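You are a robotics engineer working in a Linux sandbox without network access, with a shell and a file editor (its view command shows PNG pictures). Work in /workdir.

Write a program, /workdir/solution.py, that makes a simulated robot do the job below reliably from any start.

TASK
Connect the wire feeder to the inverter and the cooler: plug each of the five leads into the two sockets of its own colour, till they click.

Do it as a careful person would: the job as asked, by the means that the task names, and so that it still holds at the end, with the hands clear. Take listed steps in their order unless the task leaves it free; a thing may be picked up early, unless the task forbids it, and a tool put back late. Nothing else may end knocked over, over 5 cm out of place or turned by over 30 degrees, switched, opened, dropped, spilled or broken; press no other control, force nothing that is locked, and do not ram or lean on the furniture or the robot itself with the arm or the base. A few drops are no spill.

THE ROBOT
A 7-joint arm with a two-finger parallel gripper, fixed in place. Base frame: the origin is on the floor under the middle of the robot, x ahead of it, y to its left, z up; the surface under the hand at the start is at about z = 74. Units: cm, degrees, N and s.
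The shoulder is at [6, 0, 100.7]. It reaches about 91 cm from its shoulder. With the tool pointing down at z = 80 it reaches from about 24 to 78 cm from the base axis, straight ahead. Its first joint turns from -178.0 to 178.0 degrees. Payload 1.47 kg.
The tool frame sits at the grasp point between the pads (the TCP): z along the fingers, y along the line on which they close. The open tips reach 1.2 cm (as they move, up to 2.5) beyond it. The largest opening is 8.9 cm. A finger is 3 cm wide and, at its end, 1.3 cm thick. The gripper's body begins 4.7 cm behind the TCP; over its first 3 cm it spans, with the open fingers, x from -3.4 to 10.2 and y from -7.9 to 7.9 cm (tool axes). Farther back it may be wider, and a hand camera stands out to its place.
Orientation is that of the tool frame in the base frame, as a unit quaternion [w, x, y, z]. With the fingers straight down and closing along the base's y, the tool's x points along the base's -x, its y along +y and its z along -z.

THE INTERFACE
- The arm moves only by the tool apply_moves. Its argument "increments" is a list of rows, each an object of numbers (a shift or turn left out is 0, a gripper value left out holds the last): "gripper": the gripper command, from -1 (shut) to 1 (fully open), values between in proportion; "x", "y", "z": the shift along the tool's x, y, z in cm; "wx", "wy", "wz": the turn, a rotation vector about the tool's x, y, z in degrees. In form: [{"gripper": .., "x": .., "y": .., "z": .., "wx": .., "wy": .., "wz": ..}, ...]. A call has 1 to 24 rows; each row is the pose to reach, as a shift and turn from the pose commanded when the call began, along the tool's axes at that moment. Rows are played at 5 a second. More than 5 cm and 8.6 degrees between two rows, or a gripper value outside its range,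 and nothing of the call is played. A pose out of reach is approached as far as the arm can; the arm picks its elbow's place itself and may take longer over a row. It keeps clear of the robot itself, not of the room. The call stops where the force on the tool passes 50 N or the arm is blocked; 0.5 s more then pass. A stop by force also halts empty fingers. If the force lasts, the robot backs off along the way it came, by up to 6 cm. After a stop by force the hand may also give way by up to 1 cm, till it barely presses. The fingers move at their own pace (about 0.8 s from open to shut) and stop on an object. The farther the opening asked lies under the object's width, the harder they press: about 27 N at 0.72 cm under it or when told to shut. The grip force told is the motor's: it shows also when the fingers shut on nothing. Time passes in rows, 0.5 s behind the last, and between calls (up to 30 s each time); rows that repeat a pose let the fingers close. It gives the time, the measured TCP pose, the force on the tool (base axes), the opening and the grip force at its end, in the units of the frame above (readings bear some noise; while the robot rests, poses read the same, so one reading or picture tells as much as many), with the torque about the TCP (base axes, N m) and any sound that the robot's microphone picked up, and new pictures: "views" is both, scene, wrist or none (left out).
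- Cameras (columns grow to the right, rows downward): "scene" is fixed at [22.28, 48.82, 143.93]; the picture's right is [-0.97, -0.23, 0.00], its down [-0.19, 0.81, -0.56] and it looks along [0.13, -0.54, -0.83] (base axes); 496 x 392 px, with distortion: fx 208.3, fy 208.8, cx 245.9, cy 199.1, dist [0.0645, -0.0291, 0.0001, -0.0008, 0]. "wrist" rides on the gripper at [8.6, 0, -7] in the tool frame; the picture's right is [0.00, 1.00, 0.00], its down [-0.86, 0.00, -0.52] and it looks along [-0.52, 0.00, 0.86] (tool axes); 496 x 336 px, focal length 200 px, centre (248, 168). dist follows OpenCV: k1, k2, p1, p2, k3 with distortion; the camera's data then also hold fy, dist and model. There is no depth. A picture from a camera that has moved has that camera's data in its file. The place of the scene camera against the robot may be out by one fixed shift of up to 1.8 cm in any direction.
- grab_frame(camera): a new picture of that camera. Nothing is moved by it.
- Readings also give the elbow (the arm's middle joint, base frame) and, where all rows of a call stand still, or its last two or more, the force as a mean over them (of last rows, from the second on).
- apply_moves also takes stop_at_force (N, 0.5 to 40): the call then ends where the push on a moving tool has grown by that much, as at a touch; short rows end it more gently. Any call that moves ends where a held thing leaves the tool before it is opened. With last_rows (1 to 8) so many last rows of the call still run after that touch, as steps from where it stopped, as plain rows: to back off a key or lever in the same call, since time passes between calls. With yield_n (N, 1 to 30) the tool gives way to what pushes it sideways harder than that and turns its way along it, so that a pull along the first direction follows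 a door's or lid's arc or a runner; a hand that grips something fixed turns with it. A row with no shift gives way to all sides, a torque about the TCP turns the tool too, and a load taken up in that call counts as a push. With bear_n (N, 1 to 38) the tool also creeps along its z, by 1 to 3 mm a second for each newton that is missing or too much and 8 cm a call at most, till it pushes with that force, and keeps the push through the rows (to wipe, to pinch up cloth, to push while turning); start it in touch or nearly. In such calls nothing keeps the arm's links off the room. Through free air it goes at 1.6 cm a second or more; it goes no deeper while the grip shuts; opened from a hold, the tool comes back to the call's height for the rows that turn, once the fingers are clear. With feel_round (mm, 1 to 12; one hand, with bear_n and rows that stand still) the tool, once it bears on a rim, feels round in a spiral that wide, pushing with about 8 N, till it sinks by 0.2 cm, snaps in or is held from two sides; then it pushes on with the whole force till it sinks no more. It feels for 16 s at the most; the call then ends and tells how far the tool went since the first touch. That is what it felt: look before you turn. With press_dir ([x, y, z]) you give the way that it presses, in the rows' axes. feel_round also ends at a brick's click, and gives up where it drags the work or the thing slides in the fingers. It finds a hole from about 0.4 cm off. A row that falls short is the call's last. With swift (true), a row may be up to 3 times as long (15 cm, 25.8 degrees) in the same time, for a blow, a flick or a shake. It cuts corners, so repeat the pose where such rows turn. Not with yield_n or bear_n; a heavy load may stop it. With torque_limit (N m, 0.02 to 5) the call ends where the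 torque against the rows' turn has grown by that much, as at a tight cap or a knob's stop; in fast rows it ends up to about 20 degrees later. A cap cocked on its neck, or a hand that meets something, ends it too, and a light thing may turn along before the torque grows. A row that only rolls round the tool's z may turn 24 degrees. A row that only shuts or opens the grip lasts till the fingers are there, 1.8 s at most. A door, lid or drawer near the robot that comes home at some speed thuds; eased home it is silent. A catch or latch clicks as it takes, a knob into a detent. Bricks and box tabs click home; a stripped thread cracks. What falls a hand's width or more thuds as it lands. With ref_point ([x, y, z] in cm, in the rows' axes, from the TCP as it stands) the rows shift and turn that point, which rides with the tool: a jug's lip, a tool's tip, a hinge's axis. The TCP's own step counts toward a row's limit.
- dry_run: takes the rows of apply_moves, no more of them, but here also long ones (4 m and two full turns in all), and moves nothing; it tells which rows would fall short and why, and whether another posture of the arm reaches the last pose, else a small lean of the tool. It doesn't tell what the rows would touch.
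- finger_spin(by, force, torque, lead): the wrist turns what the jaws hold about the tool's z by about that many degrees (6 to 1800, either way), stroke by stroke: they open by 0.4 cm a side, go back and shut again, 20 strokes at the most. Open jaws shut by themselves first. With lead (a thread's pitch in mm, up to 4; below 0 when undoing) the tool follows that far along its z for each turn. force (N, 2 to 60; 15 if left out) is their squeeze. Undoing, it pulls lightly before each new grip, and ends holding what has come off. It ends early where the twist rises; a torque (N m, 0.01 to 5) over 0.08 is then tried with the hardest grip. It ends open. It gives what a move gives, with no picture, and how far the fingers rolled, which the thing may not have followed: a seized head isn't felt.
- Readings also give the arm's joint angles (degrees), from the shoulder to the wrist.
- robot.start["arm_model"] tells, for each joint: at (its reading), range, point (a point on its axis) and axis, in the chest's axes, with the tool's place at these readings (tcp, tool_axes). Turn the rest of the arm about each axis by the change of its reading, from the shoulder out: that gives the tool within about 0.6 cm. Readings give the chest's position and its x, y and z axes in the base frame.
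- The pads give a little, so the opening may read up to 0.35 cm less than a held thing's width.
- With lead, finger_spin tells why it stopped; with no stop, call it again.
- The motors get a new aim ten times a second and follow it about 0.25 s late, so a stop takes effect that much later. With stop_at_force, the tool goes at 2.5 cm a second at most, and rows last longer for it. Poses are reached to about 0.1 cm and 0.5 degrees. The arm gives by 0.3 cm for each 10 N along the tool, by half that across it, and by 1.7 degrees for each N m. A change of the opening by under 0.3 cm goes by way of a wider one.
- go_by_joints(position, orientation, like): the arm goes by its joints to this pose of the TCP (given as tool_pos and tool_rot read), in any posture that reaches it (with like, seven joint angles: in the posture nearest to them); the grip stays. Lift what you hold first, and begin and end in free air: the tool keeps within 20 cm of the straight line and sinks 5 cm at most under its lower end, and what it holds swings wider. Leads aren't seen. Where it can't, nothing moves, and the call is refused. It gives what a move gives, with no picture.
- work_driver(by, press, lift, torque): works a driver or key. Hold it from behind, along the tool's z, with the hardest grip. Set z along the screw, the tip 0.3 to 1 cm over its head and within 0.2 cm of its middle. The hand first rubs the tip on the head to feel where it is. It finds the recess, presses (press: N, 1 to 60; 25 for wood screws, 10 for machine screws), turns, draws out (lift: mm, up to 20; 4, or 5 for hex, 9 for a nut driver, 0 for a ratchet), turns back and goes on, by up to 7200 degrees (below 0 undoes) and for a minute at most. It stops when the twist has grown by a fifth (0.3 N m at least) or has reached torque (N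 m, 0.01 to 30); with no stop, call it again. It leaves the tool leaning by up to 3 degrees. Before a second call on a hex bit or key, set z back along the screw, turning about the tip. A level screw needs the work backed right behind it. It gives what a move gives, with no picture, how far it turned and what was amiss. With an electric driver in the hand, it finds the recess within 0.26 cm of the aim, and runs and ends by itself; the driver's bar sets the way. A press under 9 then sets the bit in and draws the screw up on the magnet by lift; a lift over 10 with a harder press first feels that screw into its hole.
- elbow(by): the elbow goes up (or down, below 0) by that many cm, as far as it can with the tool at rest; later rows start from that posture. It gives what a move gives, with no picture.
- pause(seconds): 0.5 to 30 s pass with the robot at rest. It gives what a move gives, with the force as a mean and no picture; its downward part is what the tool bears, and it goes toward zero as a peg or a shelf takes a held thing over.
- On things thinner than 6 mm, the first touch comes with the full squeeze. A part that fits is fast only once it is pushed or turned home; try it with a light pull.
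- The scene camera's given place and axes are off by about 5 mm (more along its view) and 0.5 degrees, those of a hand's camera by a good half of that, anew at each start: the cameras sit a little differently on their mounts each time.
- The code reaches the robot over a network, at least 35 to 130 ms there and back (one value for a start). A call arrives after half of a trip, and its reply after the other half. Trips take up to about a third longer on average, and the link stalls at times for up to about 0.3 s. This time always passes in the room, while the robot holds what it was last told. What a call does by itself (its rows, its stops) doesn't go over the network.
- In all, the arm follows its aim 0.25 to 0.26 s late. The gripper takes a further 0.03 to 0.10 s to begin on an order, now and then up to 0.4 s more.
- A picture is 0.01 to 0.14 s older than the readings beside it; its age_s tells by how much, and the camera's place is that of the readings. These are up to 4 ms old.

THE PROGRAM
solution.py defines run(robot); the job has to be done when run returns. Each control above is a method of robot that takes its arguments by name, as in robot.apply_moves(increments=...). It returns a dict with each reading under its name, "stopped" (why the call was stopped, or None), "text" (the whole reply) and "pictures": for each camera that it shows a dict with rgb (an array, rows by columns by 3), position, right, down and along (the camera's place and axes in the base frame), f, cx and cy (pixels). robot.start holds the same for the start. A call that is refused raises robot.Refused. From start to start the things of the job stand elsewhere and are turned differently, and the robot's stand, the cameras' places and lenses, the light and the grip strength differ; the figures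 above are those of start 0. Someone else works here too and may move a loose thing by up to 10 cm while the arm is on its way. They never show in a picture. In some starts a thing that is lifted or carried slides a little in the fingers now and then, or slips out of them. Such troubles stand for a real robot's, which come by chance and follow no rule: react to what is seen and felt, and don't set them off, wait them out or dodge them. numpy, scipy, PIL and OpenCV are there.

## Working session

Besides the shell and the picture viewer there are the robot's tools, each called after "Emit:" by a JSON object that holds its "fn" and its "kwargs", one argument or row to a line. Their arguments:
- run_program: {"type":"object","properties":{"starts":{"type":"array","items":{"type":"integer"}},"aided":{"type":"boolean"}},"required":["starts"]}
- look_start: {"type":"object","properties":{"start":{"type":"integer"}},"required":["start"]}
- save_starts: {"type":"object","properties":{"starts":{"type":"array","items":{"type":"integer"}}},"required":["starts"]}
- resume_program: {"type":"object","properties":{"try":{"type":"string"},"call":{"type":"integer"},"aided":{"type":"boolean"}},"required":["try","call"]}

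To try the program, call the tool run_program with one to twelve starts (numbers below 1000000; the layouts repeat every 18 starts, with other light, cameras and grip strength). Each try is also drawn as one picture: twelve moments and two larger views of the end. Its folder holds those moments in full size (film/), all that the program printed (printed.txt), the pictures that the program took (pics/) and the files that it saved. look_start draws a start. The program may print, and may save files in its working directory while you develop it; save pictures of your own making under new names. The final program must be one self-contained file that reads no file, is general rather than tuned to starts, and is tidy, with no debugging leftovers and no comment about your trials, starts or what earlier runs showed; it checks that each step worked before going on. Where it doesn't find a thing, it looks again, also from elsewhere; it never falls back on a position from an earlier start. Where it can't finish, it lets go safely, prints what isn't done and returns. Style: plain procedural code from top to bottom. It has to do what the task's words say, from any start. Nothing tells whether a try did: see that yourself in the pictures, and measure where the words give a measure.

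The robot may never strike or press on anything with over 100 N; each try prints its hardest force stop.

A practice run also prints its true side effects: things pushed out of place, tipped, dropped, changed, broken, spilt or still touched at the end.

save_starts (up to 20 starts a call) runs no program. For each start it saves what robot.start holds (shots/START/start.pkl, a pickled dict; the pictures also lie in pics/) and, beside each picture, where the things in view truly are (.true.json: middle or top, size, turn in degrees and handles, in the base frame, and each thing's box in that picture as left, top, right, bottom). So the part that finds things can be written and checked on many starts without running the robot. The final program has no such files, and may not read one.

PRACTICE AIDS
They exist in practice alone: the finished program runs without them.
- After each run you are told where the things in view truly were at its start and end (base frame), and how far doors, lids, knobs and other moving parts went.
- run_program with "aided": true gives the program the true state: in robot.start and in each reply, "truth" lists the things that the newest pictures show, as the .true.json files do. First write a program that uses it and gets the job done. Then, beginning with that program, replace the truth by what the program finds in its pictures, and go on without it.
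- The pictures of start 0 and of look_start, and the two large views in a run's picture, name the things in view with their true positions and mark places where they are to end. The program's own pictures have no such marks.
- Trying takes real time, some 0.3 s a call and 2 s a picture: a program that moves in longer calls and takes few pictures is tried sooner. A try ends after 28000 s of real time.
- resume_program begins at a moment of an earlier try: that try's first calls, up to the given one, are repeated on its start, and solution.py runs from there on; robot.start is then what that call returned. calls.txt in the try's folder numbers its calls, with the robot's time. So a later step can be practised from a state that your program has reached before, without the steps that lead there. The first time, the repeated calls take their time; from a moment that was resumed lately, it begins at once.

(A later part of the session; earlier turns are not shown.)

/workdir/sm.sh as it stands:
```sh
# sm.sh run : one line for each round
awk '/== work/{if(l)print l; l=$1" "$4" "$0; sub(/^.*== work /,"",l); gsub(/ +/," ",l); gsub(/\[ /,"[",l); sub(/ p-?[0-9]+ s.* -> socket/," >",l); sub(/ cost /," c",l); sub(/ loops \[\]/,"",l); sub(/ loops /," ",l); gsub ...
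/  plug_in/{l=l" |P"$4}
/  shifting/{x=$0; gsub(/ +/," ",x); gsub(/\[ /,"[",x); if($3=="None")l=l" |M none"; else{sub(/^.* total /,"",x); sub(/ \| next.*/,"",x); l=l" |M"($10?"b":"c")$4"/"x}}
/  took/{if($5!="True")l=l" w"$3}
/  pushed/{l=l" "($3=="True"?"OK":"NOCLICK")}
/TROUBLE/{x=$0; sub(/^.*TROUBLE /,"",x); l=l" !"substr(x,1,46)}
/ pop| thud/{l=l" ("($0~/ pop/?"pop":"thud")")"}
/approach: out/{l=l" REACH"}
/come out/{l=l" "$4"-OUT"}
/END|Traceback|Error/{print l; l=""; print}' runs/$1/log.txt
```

```bash
cd /workdir && for s in 127 145 163 181 199 217; do echo "#### $s"; sh sm.sh 021_start$s | cut -c1-150; done
```

```text
#### 127
46 green [2.8 8.2 0.8] y8 > 2 c2.2 [black, blue, red, yellow]  |Mb0.0/0.5 to [-0.2 6.7 0.8] y0
123 green [7.5 6.7 0.8] y-3 > 5 c5.8 [black, blue, red, yellow]  |Mb0.0/1.3 to [4.5 15.7 0.8] y0
199 green [5.1 15. 0.8] y4 > 5 c14.5 [black, blue, red, yellow]  |Mb1.7/2.4 to [6.6 21. 0.8] y0
271 blue [18. 8.1 0.8] y-15 > 6 c0.0  |P0.0 OK
345 blue [20. 9.8 0.9] y-48 > 8 c0.0  |P0.0 OK
425 black [-14.7 16.7 1.1] y21 > 0 c12.0 [yellow] TRAP |Mc3.4/6.5 to [-13.2 22.7 1.1] y21 w0.7
504 black [-9.1 17.8 1.1] y30 > 3 c11.4 [yellow]  |Mb0.0/0.4 to [-9.2 20.8 1.1] y5
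584 yellow [-16.2 6.1 0.9] y13 > 1 c0.0  |P0.0 OK
667 yellow [-16.7 9.4 1. ] y-27 > 4 c1.2  |P1.2 OK
759 black [-15.9 22.7 1.1] y14 > 0 c8.4  |P1.5 OK
856 red HOIST |Mc5.1/16.3 to [32.5 15.2 1.1] y-48 w0.69
983 black [-15.8 18.2 1.2] y-81 > 3 c12.0  |Mc4.3/8.9 to [-18.9 22.6 1.1] y-100 w0.71
1060 black [-16.9 20.7 1.2] y-89 > 3 c1.6  |P0.8 OK
1170 green [1.2 20. 0.8] y3 > 2 c0.9  |P1.0 OK
1243 green [-3.2 14.4 0.8] y-68 > 5 c1.7  |P1.6 OK
1334 red [29.1 11.9 0.9] y-51 > 7 c0.1  |P0.0 OK
1415 red [29.5 19.6 0.8] y-85 > 9 c2.9  |P2.9 OK
1498.3 END plugged [0, 1, 2, 3, 4, 5, 6, 7, 8, 9]
#### 145
47 green [2.8 8.1 0.8] y9 > 2 c2.5 [black, blue, red, yellow]  |Mb0.0/0.5 to [-0.2 6.7 0.8] y0
131 green [7.4 6.8 0.8] y-2 > 5 c5.7 [black, blue, red, yellow]  |Mb0.0/1.3 to [4.4 15.9 0.8] y0
210 green [5.2 14.9 0.8] y3 > 5 c10.5 [black, blue, red, yellow]  |Mb0.2/0.7 to [6.7 19.5 0.8] y0
302 blue [17.9 8.2 0.8] y-15 > 6 c0.0  |P0.0 OK
386 blue [19.9 10. 0.8] y-49 > 8 c0.0  |P0.0 OK
469 black [-14.7 16.6 1.1] y21 > 0 c12.0 [yellow] TRAP |Mc3.4/6.4 to [-14.7 22.6 1.1] y21 w1.1
559 black [-9.4 16.7 1.1] y28 > 3 c4.2 [yellow]  |Mb0.0/0.8 to [-9.4 21.2 1.1] y0
635 yellow [-16.2 6.2 1. ] y13 > 1 c0.0  |P0.0 OK
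725 yellow [-16.4 9.1 0.9] y-27 > 4 c1.2  |P1.2 OK
817 black [-16.8 22.8 1.1] y14 > 0 c8.2  |P1.4 OK
915 red HOIST |Mc5.1/15.6 to [32. 14.7 1.1] y-45 w0.69
1049 black [-16.3 17.5 1.2] y-77 > 3 c12.0 TRAP |Mc4.3/9.0 to [-20.6 21.9 1.2] y-98 w0.73
1127 black [-15.4 17.9 1.2] y-80 > 3 c12.0  |Mb3.1/7.9 to [-15.5 23.9 1.2] y-101
1205 black [-15.4 24. 1.2] y-101 > 3 c0.8  |P0.8 OK
1294 green [1. 18.5 0.8] y-0 > 2 c0.9  |P1.2 OK
1368 green [-3.4 14.5 0.8] y-68 > 5 c1.8  |P1.6 OK
1448 red [25. 8.7 0.8] y-40 > 7 c12.0 TRAP |P0.5 OK
1528 red [28.2 12.6 0.9] y-61 > 9 c0.5  |P0.5 OK
1604.8 END plugged [0, 1, 2, 3, 4, 5, 6, 7, 8, 9]
#### 163
52 green [2.8 8.1 0.8] y8 > 2 c2.0 [black, blue, red, yellow]  |Mb0.0/0.5 to [-0.2 6.7 0.8] y0
134 green [7.5 7. 0.8] y-4 > 5 c5.9 [black, blue, red, yellow]  |Mb0.0/1.3 to [4.5 16. 0.8] y0
209 green [5.3 15.1 0.8] y4 > 5 c11.4 [black, blue, red, yellow]  |Mb0.4/1.0 to [6.8 21.2 0.8] y0
280 blue [18. 8.1 0.8] y-15 > 6 c0.0  |P0.0 OK
356 blue [20.5 10.1 0.9] y-46 > 8 c0.0  |P0.0 OK
435 black [-14.7 16.7 1.1] y21 > 0 c12.0 [yellow] TRAP |Mc3.4/6.4 to [-14.7 22.6 1.1] y21 w0.7
514 black [-9.1 17.3 1.1] y25 > 3 c5.9 [yellow]  |Mb0.0/0.3 to [-9.1 20.3 1.1] y0
590 yellow [-10.3 4.5 0.9] y10 > 4 c0.0  |P0.0 OK
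664 yellow [-15.1 2.9 1. ] y31 > 1 c1.3  |P1.3 OK
741 black [-17.1 22.8 1.1] y15 > 0 c8.4  |P1.5 NOCLICK !it doesn't click
866 green [1.2 20. 0.8] y-2 > 2 c0.9  |P0.9 OK
943 green [-1.8 13.7 0.9] y-65 > 5 c1.6  |P1.6 OK
1034 black [-20.4 22.1 1.1] y-10 > 0 c6.7  |P1.9 OK
1124 red HOIST |Mc5.2/15.3 to [32.6 14.1 1.1] y-44 w0.69
1259 black [-15.7 12.1 1.3] y-61 > 3 c12.0 TRAP |Mc4.3/10.2 to [-14.2 24.1 1.2] y-101 w0.71
1332 black [-14.3 21.8 1.1] y-93 > 3 c0.8  |P0.8 OK
1415 red [31.8 11.9 0.8] y-38 > 9 c11.3  |P0.0 OK
1482 red [18.8 2.9 1. ] y5 > 7 c12.0  |Mc4.5/9.3 to [11.3 8.9 0.9] y35 w0.74
1543 red [11.3 9.2 0.9] y43 > 7 c0.0  |P0.0 OK
1611.8 END plugged [0, 1, 2, 3, 4, 5, 6, 7, 8, 9]
#### 181
49 green [2.8 8.2 0.8] y8 > 2 c3.3 [black, blue, red, yellow]  |Mb0.0/0.5 to [-0.2 6.7 0.8] y0
125 green [7.3 6.8 0.8] y-4 > 5 c5.7 [black, blue, red, yellow]  |Mb0.0/1.3 to [4.3 15.8 0.8] y0
208 green [5.1 15.3 0.8] y3 > 5 c15.1 [black, blue, red, yellow]  |Mb1.4/2.1 to [6.6 21.3 0.8] y0
280 blue [17.9 8.1 0.8] y-15 > 6 c0.0  |P0.0 OK
355 blue [20.3 9.7 0.9] y-48 > 8 c0.0  |P0.0 OK
436 black [-14.7 16.7 1.1] y21 > 0 c12.0 [yellow] TRAP |Mc3.4/6.4 to [-14.7 22.6 1.1] y21 w0.74
518 black [-9.2 17.2 1.1] y25 > 3 c4.5 [yellow]  |Mb0.0/0.2 to [-9.2 20.3 1.1] y0
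587 yellow [-16.2 6.2 0.9] y13 > 1 c0.0  |P0.0 OK
674 yellow [-16.5 9.4 1. ] y-27 > 4 c1.2  |P1.2 OK
767 black [-17.2 22.2 1.1] y15 > 0 c8.3  |P1.4 OK
861 red HOIST |Mc5.1/16.4 to [32.4 14.9 1.1] y-48 w0.67
998 black [-15.8 17.4 1.3] y-76 > 3 c12.0 TRAP |Mc4.3/8.9 to [-20.3 21.9 1.2] y-96 w0.7
1079 black [-16.1 19. 1.2] y-84 > 3 c6.4  |P5.7 OK
1179 green [1.2 20.1 0.8] y-3 > 2 c0.9  |P1.0 OK
1252 green [-2.7 15.5 0.8] y-72 > 5 c1.6  |P1.6 OK
1337 red [29.4 12.7 0.8] y-57 > 7 c0.0  |P0.0 OK
1417 red [29. 18.3 0.8] y-80 > 9 c2.4  |P2.4 OK
1505.8 END plugged [0, 1, 2, 3, 4, 5, 6, 7, 8, 9]
#### 199
53 green [2.8 8.2 0.8] y9 > 2 c4.0 [black, blue, red, yellow]  |Mb0.0/0.5 to [-0.2 6.7 0.8] y0
129 green [7.6 6.9 0.8] y-4 > 5 c5.8 [black, blue, red, yellow]  |Mb0.0/1.3 to [4.6 16. 0.8] y0
209 green [5.4 15.3 0.8] y3 > 5 c14.2 [black, blue, red, yellow]  |Mb2.3/3.0 to [8.4 21.3 0.8] y0
281 blue [18. 8.1 0.8] y-15 > 6 c0.0  |P0.0 !it slipped out of the fingers
342 blue [17.6 7.8 0.9] y-14 > 6 c0.0  |P0.0 OK
420 blue [20.5 9.7 0.9] y-48 > 8 c0.0  |P0.0 OK
498 black [-14.6 16.7 1.1] y21 > 0 c12.0 [yellow] TRAP |Mc3.4/6.4 to [-14.7 22.6 1.1] y21 w0.72
578 black [-9. 17.7 1.1] y26 > 3 c8.3 [yellow]  |Mb0.0/0.3 to [-9. 20.7 1.1] y2
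645 yellow [-16.2 6.2 0.9] y13 > 1 c0.0  |P0.0 OK
734 yellow [-16.5 9.4 0.9] y-28 > 4 c1.2  |P1.2 OK
825 black [-16.5 23. 1.1] y15 > 0 c8.4  |P1.5 OK
914 red HOIST |Mc5.1/16.2 to [32.5 15.2 1.1] y-48 w0.67
1042 black [-16. 17.7 1.2] y-77 > 3 c12.0 TRAP |Mc4.2/8.7 to [-19.1 22.2 1.1] y-96 w0.73
1120 black [-16.5 19.9 1.2] y-87 > 3 c5.8  |P1.4 OK
1208 green [2.1 20.1 0.8] y-2 > 2 c0.9  |P1.4 OK
1283 green [-2.9 14.9 0.8] y-70 > 5 c1.6  |P1.6 OK
1367 red [27.5 10.2 0.8] y-42 > 7 c0.0  |P0.0 !it slipped out of the fingers
1424 red [29.3 10.3 0.8] y-49 > 7 c0.0  |P0.0 OK
1508 red [30. 19.7 0.8] y-85 > 9 c2.8  |P2.8 OK
1588.9 END plugged [0, 1, 2, 3, 4, 5, 6, 7, 8, 9]
#### 217
43 green [2.8 8.2 0.8] y8 > 2 c1.8 [black, blue, red, yellow]  |Mb0.0/0.5 to [-0.2 6.7 0.8] y0
120 green [7.4 6.7 0.8] y-3 > 5 c5.8 [black, blue, red, yellow]  |Mb0.0/1.3 to [4.4 15.7 0.8] y0
204 green [5.3 15.2 0.8] y3 > 5 c20.9 [black, blue, red, yellow]  |Mc3.4/3.8 to [6.8 19.7 0.8] y3 w0.62
266 blue [17.9 8.1 0.8] y-15 > 6 c0.0  |P0.0 OK
340 blue [20.4 10. 0.8] y-49 > 8 c0.0  |P0.0 OK
422 black [-14.6 16.7 1.1] y21 > 0 c12.0 [yellow] TRAP |Mc3.4/6.4 to [-14.7 22.7 1.1] y21 w0.72
497 black [-9.1 17.5 1.1] y27 > 3 c4.5 [yellow]  |Mb0.0/0.3 to [-9.2 20.5 1.1] y2
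563 yellow [-16.1 5.9 0.9] y15 > 1 c0.0  |P0.0 OK
649 yellow [-16.5 9.3 0.9] y-28 > 4 c1.2  |P1.2 OK
731 black [-16.6 22.9 1.1] y17 > 0 c8.6  |P1.7 OK
815 red HOIST |Mc5.1/16.7 to [32.4 14.6 1.1] y-48 w0.68
948 black [-16.1 20.9 1.2] y-90 > 3 c1.2  |P0.8 OK
1034 green [2.9 18.6 0.8] y-6 > 2 c0.9  |P1.3 OK
1123 green [-2.2 15.3 0.8] y-72 > 5 c1.6  |P1.6 OK
1209 red [26.4 9.5 0.8] y-40 > 7 c0.0  |P0.0 OK
1280 red [29.5 17.8 0.8] y-79 > 9 c2.3  |P2.3 OK
1355.5 END plugged [0, 1, 2, 3, 4, 5, 6, 7, 8, 9]
```

```bash
cd /workdir && cat src/b_arm.py src/c_pic.py src/d_sockets.py
```

```text
# ---------------------------------------------------------------- the arm
# With the camera on the robot's side of the hand, the last joint is near one end of its range
# or the other. "Wind" (+1 or -1) is the end in use; changing it takes almost a full turn.

def forward(job, joints):
    """The tool's place and axes, and each joint's axis and place, at these joint angles."""
    model = job.arm
    axes, shift = np.eye(3), np.zeros(3)
    spins, pivots = [], []
    for axis, point, rest, angle in zip(model["axis"], model["point"], model["at"], joints):
        spins.append(axes @ axis)
        pivots.append(axes @ point + shift)
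        step = turn(np.multiply(axis, angle - rest))
        shift = shift + axes @ (point - step @ point)
        axes = axes @ step
    return (axes @ model["tcp"] + shift + job.chest, axes @ np.transpose(model["tool_axes"]),
            np.array(spins), np.array(pivots) + job.chest)


def azimuth(job, place):
    return yaw_of(place - job.shoulder)


def posture(job, place, axes, wind):
    """Joint angles for a pose, elbow high and far from the limits, and the strain in them."""
    low, high = np.array(job.arm["range"]).T
    toward = azimuth(job, place)
    twist = wrap(yaw_of(axes[:, 1]) - 90.0 - toward)
    swing = wind * np.clip(25.0 - wind * twist, 0.0, 50.0)
    joints = np.array([toward + swing, 25.0, -swing, 120.0, wind * 20.0 + swing, 35.0,
                       wind * min(180.0 - wind * twist, 150.0)])
    for k in range(60):
        at, at_axes, spins, pivots = forward(job, joints)
        error = np.r_[(place - at) / 30.0, cv2.Rodrigues(axes @ at_axes.T)[0].ravel()]
        jacobian = np.vstack([np.cross(spins, at - pivots).T / 30.0, spins.T])
        inverse = jacobian.T @ np.linalg.inv(jacobian @ jacobian.T + 1e-3 * np.eye(6))
        wish = 0.5 * (np.clip((low + 30 - joints) / 30, 0, None) ** 2
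                      - np.clip((joints - high + 30) / 30, 0, None) ** 2)
        wish[:3] += np.cross(spins[:3], pivots[3] - pivots[:3])[:, 2] / 300.0
        step = inverse @ error + (k < 50) * (wish - inverse @ jacobian @ wish)
        step *= 0.2 / max(np.abs(step).max(), 0.2)
        joints = np.clip(joints + np.degrees(step), low + 4, high - 4)
    if np.abs(error).max() > 0.004:
        return joints, np.inf
    return joints, max(0.0, 25.0 - min((joints - low).min(), (high - joints).min()))


def take_reading(job, reply):
    w, x, y, z = reply["tool_rot"]
    job.reply = reply
    job.place = np.array(reply["tool_pos"], float)
    job.axes = Rotation.from_quat([x, y, z, w]).as_matrix()
    job.force = np.array(reply.get("mean force", reply["wrist_force"]), float)
    job.wind = 1 if reply["joint angles"][6] > 0 else -1
    job.heard.update(str(reply.get("heard") or "").replace(",", " ").split())


def grip_command(opening):
    return float(np.clip(2.0 * opening / FULL_OPENING - 1.0, -1.0, 1.0))


def rows_along(job, poses, step=4.5, degrees=8.0):
    """Rows that lead in straight lines from the present pose through these poses."""
    rows, place, axes = [], job.place, job.axes
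    for next_place, next_axes in poses:
        swing = turn_between(axes, next_axes)
        count = int(max(np.linalg.norm(next_place - place) / step,
                        np.linalg.norm(swing) / degrees)) + 1
        for part in np.arange(1, count + 1) / count:
            shift = job.axes.T @ (place + part * (next_place - place) - job.place)
            spin = turn_between(job.axes, axes @ turn(part * swing))
            rows.append(dict(zip(("x", "y", "z", "wx", "wy", "wz"), map(float, np.r_[shift, spin]))))
        place, axes = next_place, next_axes
    return rows


def play(job, rows, **options):
    """Play rows; True if they ran to their end."""
    take_reading(job, job.robot.apply_moves(increments=rows, **options))
    return not job.reply["stopped"] and "out of reach" not in job.reply["text"]


def move(job, place, axes, step=4.5, opening=None, **options):
    """Move the tool in a straight line; True if it got there."""
    while True:
        rows = rows_along(job, [(place, axes)], step)
        if opening is not None:
            rows[0]["gripper"] = grip_command(opening)
        if len(rows) <= 24:
            return play(job, rows, **options)
        if not play(job, rows[:24], **options):
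            return False


def feel_along(job, place, axes, force):
    """Move gently, till this force lasts against the tool; True if it got there."""
    for count in range(8):
        before, borne = job.place, np.linalg.norm(job.force) if count else 0.0
        if move(job, place, axes, step=2.0, stop_at_force=max(force - 0.7 * borne, 2.5)):
            return True
        stuck = np.linalg.norm(job.place - before) < 0.25
        if lost_hold(job):
            break
        if job.reply["stopped"]:
            play(job, 3 * (rows_along(job, [(place, axes)], 0.5, 3.0)[:1] if stuck else [{}]))
            if np.linalg.norm(job.force) > 0.85 * force or lost_hold(job):
                break
        elif stuck and not lower_elbow(job):
            break
    return False


def lower_elbow(job):
    """Lower the elbow, which may let the arm reach further; False if it hardly moves."""
    before = job.reply["elbow"][2]
    try:
        take_reading(job, job.robot.elbow(by=-4.0))
    except job.robot.Refused:
        pass
    return job.reply["elbow"][2] < before - 0.5


def pressing(job):
    return np.linalg.norm(job.force) > 3.5


def lost_hold(job):
    return "left the tool" in str(job.reply["stopped"])


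def within_reach(job, poses):
    rows = rows_along(job, poses, step=100.0, degrees=45.0)
    return "fall short" not in job.robot.dry_run(increments=rows)["text"]


def set_fingers(job, opening):
    play(job, [{"gripper": grip_command(opening)}])


def go_by_joints(job, place, axes, wind):
    """Go to a pose in an easy posture; False if the robot finds no way there."""
    x, y, z, w = Rotation.from_matrix(axes).as_quat()
    joints, _ = posture(job, place, axes, wind)
    try:
        take_reading(job, job.robot.go_by_joints(
            position=place.tolist(), orientation=[float(v) for v in (w, x, y, z)], like=joints.tolist()))
    except job.robot.Refused:
        return False
    return True


def home_pose(job, toward, wind, radius=32.0, height=36.0):
    """A pose near the robot and higher than the machines."""
    place = job.shoulder + radius * heading(toward)
    place[2] = job.origin[2] + height
    return place, tool_axes(toward + 20.0 * wind, 5.0)


def rewind(job, toward, wind):
    """Sort out the arm's posture, high over the bench, for work in this direction."""
    here = azimuth(job, job.place)
    for here, there, radius, height in ((here, toward, 32, 36), (here, here, 40, 44),
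                                        (job.yaw, job.yaw, 46, 44), (job.yaw - 20, job.yaw, 36, 40)):
        if not move(job, *home_pose(job, here, job.wind, radius, height)) and job.place[2] < job.origin[2] + 20.0:
            move(job, job.place + UP * (job.origin[2] + 24.0 - job.place[2]), job.axes)
        if go_by_joints(job, *home_pose(job, there, wind, radius, height), wind):
            if there != toward:
                move(job, *home_pose(job, toward, wind))
            return
    raise Trouble("the arm can't change its posture")


def travel(job, place, axes, wind, **options):
    """Take the empty hand through free air to a pose, changing posture first if need be."""
    if wind != job.wind or not within_reach(job, [(place, axes)]):
        rewind(job, azimuth(job, place), wind)
    return move(job, place, axes, **options)


# ---------------------------------------------------------------- pictures

def colour_maps(view):
    """For each lead's colour a map that is 1 on it, 0.5 at its edge and 0 off it."""
    image = view.rgb.astype(np.float32)
    top = image.max(axis=2)
    grey = (image.min(axis=2) > 0.67 * top) & (top < 245)
    grey &= top >= np.percentile(top[grey], 65)
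    view.image = image / np.median(image[grey], axis=0)
    hue, saturation, value = cv2.split(cv2.cvtColor(view.image, cv2.COLOR_RGB2HSV))
    view.maps = {}
    for colour, middle in HUE.items():
        near = np.clip((30.0 - np.abs(wrap(hue - middle))) / 10.0, 0, 1)
        strong = np.clip(0.5 + 0.9 * (saturation / EDGE_SATURATION[colour] - 1.0), 0, 1)
        view.maps[colour] = near * strong * np.clip((value - 0.1) / 0.08, 0, 1)
    ground = cv2.blur(cv2.morphologyEx(cv2.blur(view.image.min(axis=2), (3, 3)), cv2.MORPH_CLOSE,
                                       np.ones((71, 71), np.uint8)), (21, 21))
    view.shade, view.saturation = value / np.maximum(ground, 0.05), saturation
    dark = np.clip(0.5 + (0.52 - view.shade) / 0.36, 0, 1)
    view.maps["black"] = dark * (1.0 - np.maximum.reduce(list(view.maps.values())))


def mount_camera(view, mount):
    """Correct the camera's given pose by the error of its mounting (shift, turn)."""
    view.place = view.given_place + view.given_axes @ mount[:3]
    view.axes = view.given_axes @ turn(mount[3:])


def project(view, points):
    """Pixels (column, row) of points, and their depths."""
    local = (points - view.place) @ view.axes
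    depth = np.maximum(local[..., 2], 0.01)
    return view.centre + view.focal * local[..., :2] / depth[..., None], depth


def sample(image, pixels, outside=0.0):
    flat = np.clip(pixels, -9.0, 9999.0).reshape(-1, 2).astype(np.float32)
    grid = np.resize(flat, (len(flat) // 1024 + 1, 1024, 2))
    values = cv2.remap(image, grid, None, cv2.INTER_LINEAR, borderValue=(outside,) * 3)
    return values.reshape((-1,) + image.shape[2:])[:len(flat)].reshape(pixels.shape[:-1] + image.shape[2:])


def make_view(job, reply):
    shot = reply["pictures"]["wrist"]
    view = SimpleNamespace(
        rgb=shot["rgb"], focal=shot["f"], centre=np.array([shot["cx"], shot["cy"]]),
        given_place=np.array(shot["position"], float),
        given_axes=np.column_stack([shot["right"], shot["down"], shot["along"]]),
        tool_place=job.place, tool_axes=job.axes, opening=reply["grip_width"])
    mount_camera(view, job.mount)
    colour_maps(view)
    return view


def look_from(job, place, axes, wind):
    """A picture from this pose of the tool, with the fingers wide open."""
    travel(job, place, axes, wind, opening=FULL_OPENING)
    play(job, [{}], views="wrist")
    return make_view(job, job.reply)


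# ---------------------------------------------------------------- finding the sockets

def match_socket_row(job, view):
    """Find the row of coloured discs in a picture from afar: score, yaw and middle."""
    cell = 0.6
    x, y = np.meshgrid(*(np.arange(-100.0, 100.0, cell),) * 2)
    grid = np.stack([x, y, np.full_like(x, ROUGH_TABLE_Z + SOCKET_HEIGHT)], axis=-1)
    pixels, _ = project(view, grid)
    blobs = {colour: np.minimum(cv2.GaussianBlur(sample(view.maps[colour], pixels), (0, 0), 1.4) / 0.5, 1)
             for colour in HUE}
    best = (0.0, 0.0, None)
    looking = yaw_of(view.axes[:, 2])
    for yaw in looking + np.arange(-90.0, 90.0, 1.5):
        dx, dy, _ = -heading(yaw - 90.0) / cell
        score = sum(cv2.warpAffine(blobs[colour], np.float32([[1, 0, side * dx], [0, 1, side * dy]]), x.shape)
                    for colour, side in SOCKETS if colour in HUE)
        if score.max() > best[0]:
            best = (score.max(), yaw, grid.reshape(-1, 3)[score.argmax()])
    return best


def find_disc(job, view, colour, guess, search):
    """The pixel of a socket's middle, from the rim of its disc; None if that isn't well seen."""
    cell = 0.2
    span = np.arange(-round((search + 2.7) / cell), round((search + 2.7) / cell) + 1) * cell
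    across, upward = np.meshgrid(span, span)
    patch = guess + across[..., None] * job.right + upward[..., None] * UP
    radius = np.hypot(across, upward)
    ring, around = (radius > 1.2) & (radius < 1.85), (radius > 2.15) & (radius < 2.7)
    kernel = (ring / ring.sum() - around / around.sum()).astype(np.float32)
    response = cv2.filter2D(sample(view.maps[colour], project(view, patch)[0]), -1, kernel)
    response[radius > search] = 0.0
    if response.max() < 0.35:
        return None
    middle = patch.reshape(-1, 3)[response.argmax()]

    angles, radii = np.arange(72) * np.pi / 36, np.linspace(1.45, 2.5, 22)
    circle = np.column_stack([np.cos(angles), np.sin(angles), np.ones(72)])
    spokes = circle[:, :2] @ np.array([job.right, UP])
    for _ in range(4):
        rays = sample(view.image, project(view, middle + spokes[:, None] * radii[:, None])[0], 9.0)
        inner, outer = rays[:, :3].mean(axis=1), rays[:, -3:].mean(axis=1)
        disc, panel = np.median(inner, axis=0), np.median(outer, axis=0)
        contrast = np.linalg.norm(disc - panel)
        good = ((np.linalg.norm(inner - disc, axis=1) < 0.3 * contrast)
                & (np.linalg.norm(outer - panel, axis=1) < 0.3 * contrast))
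        if good.sum() < 30:
            return None
        step = (inner - outer)[good, None]
        inside = ((rays[good] - outer[good, None]) * step).sum(-1) / (step ** 2).sum(-1)
        rim = radii[0] + (np.clip(inside, -0.1, 1.1).sum(axis=1) - 0.5) * (radii[1] - radii[0])
        fit = np.linalg.lstsq(circle[good], rim, rcond=None)[0]
        middle = middle + fit[0] * job.right + fit[1] * UP
    if good.sum() < 54 or np.std(circle[good] @ fit - rim) > 0.07 or abs(fit[2] - DISC_RADIUS) > 0.3:
        return None
    return project(view, middle)[0]


def adjust_sockets(job, views, search):
    """Solve for the sockets' places and the camera's mounting; gives each socket's sightings."""
    sightings = [[(k, find_disc(job, view, colour, job.sockets[k], search))
                  for k, (colour, _) in enumerate(SOCKETS) if colour in HUE or search < 2.0]
                 for view in views]
    sightings = [[(k, pixel) for k, pixel in seen if pixel is not None] for seen in sightings]
    counts = np.bincount([k for seen in sightings for k, _ in seen], minlength=len(SOCKETS))
    if (counts >= 2).sum() < 4:
        raise Trouble("too few sockets seen")
    sides = np.array([side for _, side in SOCKETS])

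    def misfit(values):
        mount, middle, yaw, offsets = values[:6], values[6:9], values[9], values[10:].reshape(-1, 3)
        sockets = middle + sides[:, None] * heading(yaw - 90.0) + offsets
        errors = [mount, 0.2 * offsets.ravel()]
        errors += [3.0 * np.diff(offsets[list(machine)], axis=0).ravel() for machine in MACHINES]
        for view, seen in zip(views, sightings):
            mount_camera(view, mount)
            errors += [project(view, sockets[k])[0] - pixel for k, pixel in seen]
        return np.concatenate(errors)

    start = np.r_[job.mount, job.origin + SOCKET_HEIGHT * UP, job.yaw, np.zeros(3 * len(SOCKETS))]
    values = least_squares(misfit, start, loss="soft_l1", f_scale=0.5, max_nfev=25).x
    if np.median(np.abs(misfit(values))) > 1.0:
        raise Trouble("the pictures of the sockets don't agree")
    job.mount = values[:6]
    job.sockets = values[6:9] + sides[:, None] * heading(values[9] - 90.0) + values[10:].reshape(-1, 3)
    along, middle = np.polyfit(sides, job.sockets, 1)
    set_bench(job, middle - SOCKET_HEIGHT * UP, yaw_of(along) + 90.0)
    return counts


def socket_view(job, side, out, height, yaw, tilt, roll=0.0):
    axes = turn(roll * heading(job.yaw + yaw)) @ tool_axes(job.yaw + yaw, tilt)
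    return look_from(job, bench_point(job, side, out, height), axes, 1)


def measure_sockets(job):
    """Look at the fronts from several sides, first from a safe distance."""
    job.sockets = bench_point(job, [side for _, side in SOCKETS], 0.0, SOCKET_HEIGHT)
    views = [socket_view(job, side, 19.0, 21.0, yaw, 25.0) for side, yaw in ((18, 0), (0, 5), (-16, 20))]
    adjust_sockets(job, views, 4.0)
    for pose in ((-23, 10, 12, 20, 25), (-10, 11, 13, 50, 10), (2, 9, 12, 5, 5, -20),
                 (12, 11, 14, 45, 35), (22, 10, 12, 5, 25, 15), (14, 11, 13, -25, 15)):
        views.append(socket_view(job, *pose))
    counts = adjust_sockets(job, views, 1.0)
    for k in np.flatnonzero(counts < 2):
        views += [socket_view(job, SOCKETS[k][1] + side, 10, 12, 10 + 3 * side, 25) for side in (0, 6)]
    if counts.min() < 2 and adjust_sockets(job, views, 1.5).min() < 1:
        raise Trouble("a socket isn't to be seen")


def find_sockets(job):
    """Find the machines, turning to look around if they aren't in the first picture."""
    view = make_view(job, job.robot.start)
    for toward in (0.0, 40.0, -40.0, 80.0, -80.0, None):
        score, yaw, middle = match_socket_row(job, view)
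        if score > 3.3:
            set_bench(job, middle - SOCKET_HEIGHT * UP, yaw)
            try:
                return measure_sockets(job)
            except Trouble as trouble:
                print("Looking again:", trouble)
                job.mount = np.zeros(6)
        if toward is not None:
            view = look_from(job, *home_pose(job, toward, 1), 1)
    raise Trouble("the machines' sockets weren't found")
```

```bash
cd /workdir && cat src/e_leads.py; sed -n 280,290p src/f_plan.py; cat ed.py; awk 'length>120{print FILENAME": "FNR": "length}' src/[a-z]_*.py
```

```text
# ---------------------------------------------------------------- finding the leads
# Each pixel is labelled as bare ground, as one of the COLOURS (1 to 5), as unsure or as hidden.

BARE, UNSURE, HIDDEN = 0, 6, 7
VOXEL = 0.33


def label_of(colour):
    return COLOURS.index(colour) + 1


def finger_reach(opening):
    """How far the fingertips are beyond the tool point."""
    return 2.5 - 0.6 * (opening / FULL_OPENING) ** 2


def box_corners(xs, ys, zs):
    return np.array([[x, y, z] for x in xs for y in ys for z in zs], float)


def hand_mask(view):
    """The pixels that the hand covers."""
    mask = np.zeros(view.rgb.shape[:2], np.uint8)
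    half, tip = view.opening / 2.0, finger_reach(view.opening)
    boxes = [box_corners((-3.4, 2.6), (-8, 8), (-4.7, -4.6))]
    for side in (-1, 1):
        boxes.append(box_corners((-1.7, 1.7), (side * (half - 0.1), side * (half + 1.2)), (-2, tip + 0.1)))
        boxes.append(box_corners((-1.9, 1.9), (side * (half - 0.3), side * (half + 3.2)), (-4.7, tip - 2.6)))
    for box in boxes:
        pixels, _ = project(view, view.tool_place + box @ view.tool_axes.T)
        cv2.fillConvexPoly(mask, cv2.convexHull(np.round(pixels).astype(np.int32)), 1)
    return mask > 0


def segment(view):
    """Label each pixel by its colour. Near a lead, what may be a glint or a shadow is left open."""
    maps = np.array([view.maps[colour] for colour in HUE])
    labels = np.where(view.shade < 0.42, label_of("black"), BARE).astype(np.uint8)
    coloured = maps.sum(axis=0) > 0.5
    labels[coloured] = np.array([label_of(colour) for colour in HUE])[maps.argmax(axis=0)[coloured]]
    disc = cv2.getStructuringElement(cv2.MORPH_ELLIPSE, (19, 19))
    near_black = cv2.dilate((labels == label_of("black")).astype(np.uint8), disc) > 0
    enclosed = cv2.morphologyEx((labels != BARE).astype(np.uint8), cv2.MORPH_CLOSE, disc) > 0
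    dim = (view.shade < 0.6) | (enclosed & (view.image.max(axis=2) < 0.75))
    labels[(labels == BARE) & ((near_black & dim) | (enclosed & (view.saturation > 0.14)))] = UNSURE
    specks = cv2.morphologyEx((labels == BARE).astype(np.uint8), cv2.MORPH_TOPHAT, np.ones((3, 3), np.uint8)) > 0
    labels[specks & near_black] = UNSURE
    return labels


def label_view(job, view):
    """Label the pixels, leaving out the hand, the print on the fronts and the dark floor."""
    rows, columns = np.indices(view.rgb.shape[:2])
    rays = np.dstack([(np.dstack([columns, rows]) - view.centre) / view.focal, np.ones(rows.shape)])
    rays = rays @ view.axes.T
    side, out, height = bench_coords(job, view.place)
    to_table = height / np.maximum(-rays[..., 2], 1e-3)
    to_front = out / np.maximum(rays @ job.inward, 1e-3)
    side, out, height = bench_coords(job, view.place + rays * np.minimum(to_table, to_front)[..., None])
    view.plain = np.pad(np.where(hand_mask(view), HIDDEN, segment(view)), 1, constant_values=HIDDEN)
    labels = view.plain[1:-1, 1:-1].astype(np.uint8)
    off_table = (out < 0.25) | (out > job.table_depth - 0.4) | (side > job.table_end - 0.4)
    labels[off_table & np.isin(labels, (label_of("black"), UNSURE))] = HIDDEN
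    labels[(out > 0.25) & off_table & (labels == BARE)] = HIDDEN
    for place in bench_coords(job, job.sockets)[0]:
        labels[(out < 0.01) & (np.hypot(side - place, height - SOCKET_HEIGHT) < DISC_RADIUS + 0.25)] = HIDDEN
    view.labels = np.pad(labels, 1, constant_values=HIDDEN)
    view.solid = cv2.distanceTransform((view.labels != BARE).astype(np.uint8), cv2.DIST_L2, 3)
    view.solid[view.labels == HIDDEN] = 99.0


def pixel_index(view, points):
    """Where points fall in the padded label picture, as flat indices, and their depths."""
    pixels, depth = project(view, points)
    height, width = view.labels.shape
    column = np.clip(pixels[..., 0] + 1.5, 0, width - 1).astype(np.int32)
    row = np.clip(pixels[..., 1] + 1.5, 0, height - 1).astype(np.int32)
    return row * width + column, depth


def measure_table(job, views):
    """Find the table's front edge and its right end, where the bright top stops."""
    def edge(steps, points):
        bright = np.array([np.median(sample(view.image.max(axis=2), project(view, points)[0], 0.0), axis=1)
                           for view in views]).max(axis=0)
        return steps[np.flatnonzero(np.r_[bright[1:], 0.0] < 0.45)[0]]

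    steps = np.arange(25.0, 55.0, 0.25)
    job.table_end = edge(steps, bench_point(job, steps[:, None], np.arange(4.0, 24.0), 0.0))
    job.table_depth = edge(steps, bench_point(job, np.arange(-25.0, 20.0), steps[:, None], 0.0))


def carve(job, views, sides, outs):
    """The small cubes over a part of the table that no picture sees through.

    Gives their places, their colours' labels, and the radius of the ball that fits round each
    in all pictures but one, since a glint may look like bare ground.
    """
    grid = np.meshgrid(np.arange(*sides, VOXEL), np.arange(max(outs[0], 0.4), outs[1], VOXEL),
                       np.arange(0.4, 8.0, VOXEL), indexing="ij")
    points = bench_point(job, *(axis.ravel() for axis in grid))
    votes, room = np.zeros((len(points), HIDDEN + 1), np.int8), np.full((len(points), 2), 9.0)
    for view in views:
        grown = np.where(view.labels == BARE, cv2.dilate(view.labels, cv2.getStructuringElement(cv2.MORPH_CROSS, (3, 3))),
                         view.labels)
        index, depth = pixel_index(view, points)
        seen = grown.ravel()[index]
        kept = seen != BARE
        points, votes = points[kept], votes[kept]
        votes[np.arange(len(points)), seen[kept]] += 1
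        room = np.sort(np.column_stack([room[kept], (view.solid.ravel()[index] * depth / view.focal)[kept]]))[:, :2]
    colours = votes[:, 1:UNSURE]
    kept = (colours.max(axis=1) >= 2) & (3 * colours.max(axis=1) >= votes[:, 1:HIDDEN].sum(axis=1))
    sure = (room[:, 0] > 0) & (colours.sum(axis=1) >= 3 * votes[:, UNSURE])
    return SimpleNamespace(points=points[kept], votes=votes[kept], room=room[kept, 1], sure=sure[kept],
                           labels=colours[kept].argmax(axis=1) + 1)


def evidence(colour, own, other, bare, unsure=0.0):
    """A table of scores by label."""
    table = np.full(HIDDEN + 1, float(other))
    table[[BARE, UNSURE, HIDDEN, label_of(colour)]] = bare, unsure, 0.0, own
    return table


def plug_scores(views, colour, centres, directions):
    """How well plugs at these poses fit the pictures: about 1 for a plug that is seen whole."""
    radius = PLUG_RADIUS[colour]
    body = evidence(colour, 1.0, 0.15, -2.0, 0.3 if colour == "black" else -0.3) / 24.0
    beside = evidence(colour, -1.0, 0.0, 0.0) / 24.0
    cable = evidence(colour, 1.0, 0.2, -1.0) / 20.0
    pin = evidence(colour, -1.0, 0.0, 0.0) / 20.0
    if colour != "yellow":
        pin[label_of("yellow")] = (2.0 if colour == "black" else 1.0) / 20.0
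    probes = [(t, w * radius, body) for t in (-1.55, -0.8, 0.0, 0.8, 1.55) for w in (-0.8, -0.3, 0.3, 0.8)]
    probes += [(t, w * (radius + 0.35), beside) for t in (-1.4, -0.5, 0.5, 1.4) for w in (-1, 1)]
    probes += [(t, w * 0.9 * radius, beside) for t in (-2.9, 2.8) for w in (-1, 1)] + [(3.7, 0.0, beside)]
    probes += [(t, 0.0, cable) for t in (-3.5, -4.1, -4.7)] + [(t, 0.0, pin) for t in (2.3, 2.6, 2.9)]
    along, across, tables = (np.array(column) for column in zip(*probes))
    total, weight = 0.0, 0.0
    for view in views:
        sideways = unit(np.cross(directions, view.place - centres))
        points = (centres[:, None] + along[:, None] * directions[:, None] + across[:, None] * sideways[:, None])
        seen = view.labels.ravel()[pixel_index(view, points)[0]]
        total = total + tables[np.arange(len(probes)), seen].sum(axis=1)
        weight = weight + (seen[:, :20] != HIDDEN).mean(axis=1)
    return total / np.maximum(weight, 2.0)


def outline(view, colour, centre, direction):
    """Points on a plug's outline as this view sees it, and steps that lead outward from them."""
    radius = 1.03 * PLUG_RADIUS[colour]
    sideways = unit(np.cross(direction, view.place - centre))
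    facing = np.cross(sideways, direction)
    offsets, tangents, outward = [], [], []
    for side in (-1, 1):
        for t, r in [(t, radius) for t in np.linspace(-1.5, 1.5, 7)] + [(-3.5, CABLE_RADIUS[colour])]:
            offsets.append(t * direction + side * r * sideways)
            tangents.append(direction)
            outward.append(side * sideways)
    for end in (-1, 1):
        open_face = end * direction @ (view.place - centre - end * HALF_BODY * direction) > 0
        bulge = -facing if open_face else facing
        whole = not open_face and (colour != "black" or end > 0)
        for angle in np.radians((-50, -25, 0, 25, 50) if whole else (-50, 50)):
            offsets.append(end * HALF_BODY * direction + radius * (np.cos(angle) * bulge + np.sin(angle) * sideways))
            tangents.append(np.cos(angle) * sideways - np.sin(angle) * bulge)
            outward.append(end * direction)
    return np.array(offsets), np.array(tangents), np.array(outward)


def find_edges(view, colour, pixels, normals, span):
    """How far along each normal the plug's colour ends most sharply, and whether it does."""
    inside = view.image.max(axis=2) if colour == "black" else 1.3 - view.maps[colour]
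    steps = span[:, None] * np.linspace(-1.0, 1.0, 31)
    before, after = (sample(inside, pixels[:, None] + (steps + k)[..., None] * normals[:, None]) for k in (-0.8, 0.8))
    rise = (after - before) / np.sqrt(after + 0.05)
    at = np.arange(len(pixels)), (rise * np.exp(-0.7 * (steps / span[:, None]) ** 2)).argmax(axis=1)
    return steps[at], (rise[at] > 0.1) & (np.abs(steps[at]) < 0.95 * span)


def refine_plug(job, views, colour, centre, direction):
    """Fit a plug's pose to the edges of its body; gives the pose and the share of edges found."""
    for reach in (0.6, 0.45, 0.3, 0.25):
        across = unit(np.cross(UP, direction))
        lever = np.array([np.cross(direction, across), across])
        rows, gaps, tried = [], [], 0
        for view in views:
            offsets, tangents, outward = outline(view, colour, centre, direction)
            points = centre + offsets
            pixels, depth = project(view, points)
            along = project(view, points + 0.1 * tangents)[0] - pixels
            normals = unit(along[:, ::-1] * (1, -1))
            normals *= np.sign(((project(view, points + 0.1 * outward)[0] - pixels) * normals).sum(1))[:, None]
            gap, found = find_edges(view, colour, pixels, normals, reach * view.focal / depth + 1.0)
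            just_inside = view.labels.ravel()[pixel_index(view, points - 0.2 * outward)[0]]
            in_sight = np.isin(just_inside, (BARE, UNSURE, label_of(colour)))
            tried += in_sight.sum()
            found &= in_sight
            moves = np.stack([((project(view, points + 0.01 * e)[0] - pixels) * normals).sum(1) / 0.01
                              for e in np.eye(3)], axis=1)
            turns = (moves @ lever.T) * (offsets @ direction)[:, None]
            rows.append(np.column_stack([moves, turns, view.focal / depth])[found])
            gaps.append(gap[found])
        rows, gaps = np.vstack(rows), np.concatenate(gaps)
        ends = np.array([-HALF_BODY, HALF_BODY])
        rises = np.column_stack([np.tile(UP, (2, 1)), np.outer(ends, lever[:, 2]), np.zeros(2)])
        sunk = job.origin[2] + PLUG_RADIUS[colour] - centre[2] - ends * direction[2]
        change, on_table = np.zeros(6), np.zeros(2)
        for _ in range(6):
            weights = 1.0 / (1.0 + ((gaps - rows @ change) / (2.5 * reach)) ** 2)
            change = np.linalg.solve(
                (rows.T * weights) @ rows + (rises.T * on_table) @ rises + np.diag([3, 3, 3, 30, 30, 300]),
                (rows.T * weights) @ gaps + (rises.T * on_table) @ sunk)
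            on_table = 1e4 * (rises @ change < sunk)
        centre, direction = centre + change[:3], unit(direction + change[3:5] @ lever)
    return centre, direction, (np.abs(gaps - rows @ change) < 1.0).sum() / max(tried, 1)


def trace_cable(job, views, colour, centre, direction):
    """Points along the cable, about 1 cm apart, from the plug's ferrule on."""
    table = evidence(colour, 1.0, 0.3, -1.0)
    floor = job.origin[2] + CABLE_RADIUS[colour]
    point, back = centre - (HALF_BODY + FERRULE_LENGTH) * direction, -direction
    yaws, pitches = (grid.ravel() for grid in np.meshgrid(np.arange(-27.0, 28.0, 3.0), np.arange(-12.0, 13.0, 3.0)))
    path = [point]
    for _ in range(18):
        ways = heading(yaw_of(back) + yaws, 0.8 * pitch_of(back) + pitches)
        ahead = point + ways[:, None] * np.array([0.7, 1.3, 1.9, 2.5])[:, None]
        ahead[..., 2] = np.maximum(ahead[..., 2], floor)
        score, weight = 0.0, 0.0
        for view in views:
            sideways = 0.7 * CABLE_RADIUS[colour] * unit(np.cross(ways, view.place - point))[:, None]
            seen = view.labels.ravel()[pixel_index(view, np.concatenate([ahead - sideways, ahead + sideways], 1))[0]]
            score, weight = score + table[seen].mean(axis=1), weight + (seen != HIDDEN).mean(axis=1)
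        score = score / np.maximum(weight, 1.5) - 0.003 * np.abs(yaws) - 0.006 * np.abs(pitches)
        if score.max() < 0.1:
            break
        step = point + ways[score.argmax()]
        step[2] = max(step[2], floor)
        point, back = step, unit(step - point)
        path.append(point)


def fit_plug(job, views, colour, centre, direction):
    centre, direction, fit = refine_plug(job, views, colour, centre, direction)
    score = plug_scores(views, colour, centre[None], direction[None])[0]
    return SimpleNamespace(colour=colour, centre=centre, direction=direction, fit=fit, score=score)


def find_plugs(job, views, hull, colour, count):
    """Up to so many loose plugs of a colour, the plainest first."""
    radius = PLUG_RADIUS[colour]
    side, out, height = bench_coords(job, hull.points)
    likely = ((hull.votes[:, label_of(colour)] >= 1) & (hull.room > 0.6 * radius) & (height > radius - 0.25)
              & (out > 1.0) & ~((height > 3.5) & (out < 4.5)) & (side > -40.0) & (side < job.table_end))
    centres = hull.points[likely][np.argsort(-hull.votes[likely, label_of(colour)] - hull.room[likely])[:2500]]
    if not len(centres):
        return []
    yaws = np.arange(0.0, 360.0, 12.0)
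    scores = np.array([plug_scores(views, colour, centres, np.tile(heading(yaw), (len(centres), 1))) for yaw in yaws])
    plugs = []
    for _ in range(20):
        if len(plugs) == count + 3 or scores.max() < 0.15:
            break
        k, n = np.unravel_index(scores.argmax(), scores.shape)
        near = np.flatnonzero(np.linalg.norm(centres - centres[n], axis=1) < 0.8)
        tries = np.array([(m, yaws[k] + yaw, pitch) for m in near for yaw in (-6, 0, 6) for pitch in (-24, -12, 0, 12, 24)])
        starts, directions = centres[tries[:, 0].astype(int)], heading(tries[:, 1], tries[:, 2])
        best = (plug_scores(views, colour, starts, directions) - 0.002 * np.abs(tries[:, 2])).argmax()
        plug = fit_plug(job, views, colour, starts[best], directions[best])
        scores[np.ix_(np.abs(wrap(yaws - yaws[k])) < 40.0, near)] = -1.0
        seated = any(np.linalg.norm(job.sockets[k] - HALF_BODY * job.inward - plug.centre) < 2.0 for k in job.plugged)
        if plug.score > 0.35 and plug.fit > 0.25 and plug.score + 2.0 * plug.fit > 1.4 and not seated:
            plugs.append(plug)
            offsets = centres - plug.centre
            along = offsets @ plug.direction
            beside = np.linalg.norm(np.cross(offsets, plug.direction), axis=1)
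            scores[:, (np.abs(along) < 3.0) & (beside < 1.4 * radius)] = -1.0
    chosen = []
    for plug in sorted(plugs, key=lambda plug: -plug.score - 0.5 * plug.fit):
        if all(np.linalg.norm(plug.centre - other.centre) > 1.7 * radius for other in chosen):
            plug.cable = trace_cable(job, views, colour, plug.centre, plug.direction)
            chosen.append(plug)
    return chosen[:count]


def standing_out(job, views, socket):
    """How far the body of the plug in a socket stands out from it; 0 if the socket is empty."""
    colour = SOCKETS[socket][0]
    outs, radius, shares = np.arange(2.6, 6.6, 0.1), PLUG_RADIUS[colour], []
    for view in sorted(views, key=lambda view: np.linalg.norm(view.place - job.sockets[socket]))[:3]:
        sight = unit(view.place - job.sockets[socket] + 2 * HALF_BODY * job.inward)
        sideways, slant = unit(np.cross(job.inward, sight)), 0.6 * radius * abs(sight @ job.inward)
        points = (job.sockets[socket] - (outs + slant)[:, None, None] * job.inward
                  + np.linspace(-1.3, 1.3, 27)[:, None] * sideways)
        seen = view.plain.ravel()[pixel_index(view, points)[0]]
        if (seen != HIDDEN).all():
            shares.append((seen == label_of(colour)).sum(axis=1) * 0.1 / (2.0 * radius))
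    thick = np.median(shares, axis=0) > 0.66 if shares else [False]
    return outs[0] + 0.1 * np.sum(thick) if any(thick[:8]) else 0.0


# at, and one lifted up through it to a socket outside would tie the two leads together.

def loop_path(job, colour):
    """Roughly where a lead's loop hangs, seen from above."""
    left, right = (SOCKETS[k][1] for k in sockets_of(colour))
    angles = np.linspace(0.0, np.pi, 13)
    across = (1.0 - np.sign(np.cos(angles)) * np.abs(np.cos(angles)) ** 1.4) / 2.0
    return bench_point(job, left + (right - left) * np.r_[0, across, 1], np.r_[0, 3 + 16 * np.sin(angles), 0], 0.0)


def inside_loop(job, colour, points):
def sub(f,a,b,n=1):
    s=open('/workdir/src/'+f).read(); assert s.count(a)==n or (n==0 and a in s),(f,a,s.count(a)); open('/workdir/src/'+f,'w').write(s.replace(a,b))
def cut(f,start,end,b):
    s=open('/workdir/src/'+f).read(); i=s.index(start); j=s.index(end,i) if end else len(s); open('/workdir/src/'+f,'w').write(s[:i]+b+s[j:])
src/e_leads.py: 104: 122
src/e_leads.py: 269: 124
src/f_plan.py: 129: 124
src/f_plan.py: 417: 121
src/f_plan.py: 436: 124
src/f_plan.py: 510: 123
src/f_plan.py: 546: 122
src/g_work.py: 36: 131
src/g_work.py: 114: 124
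```

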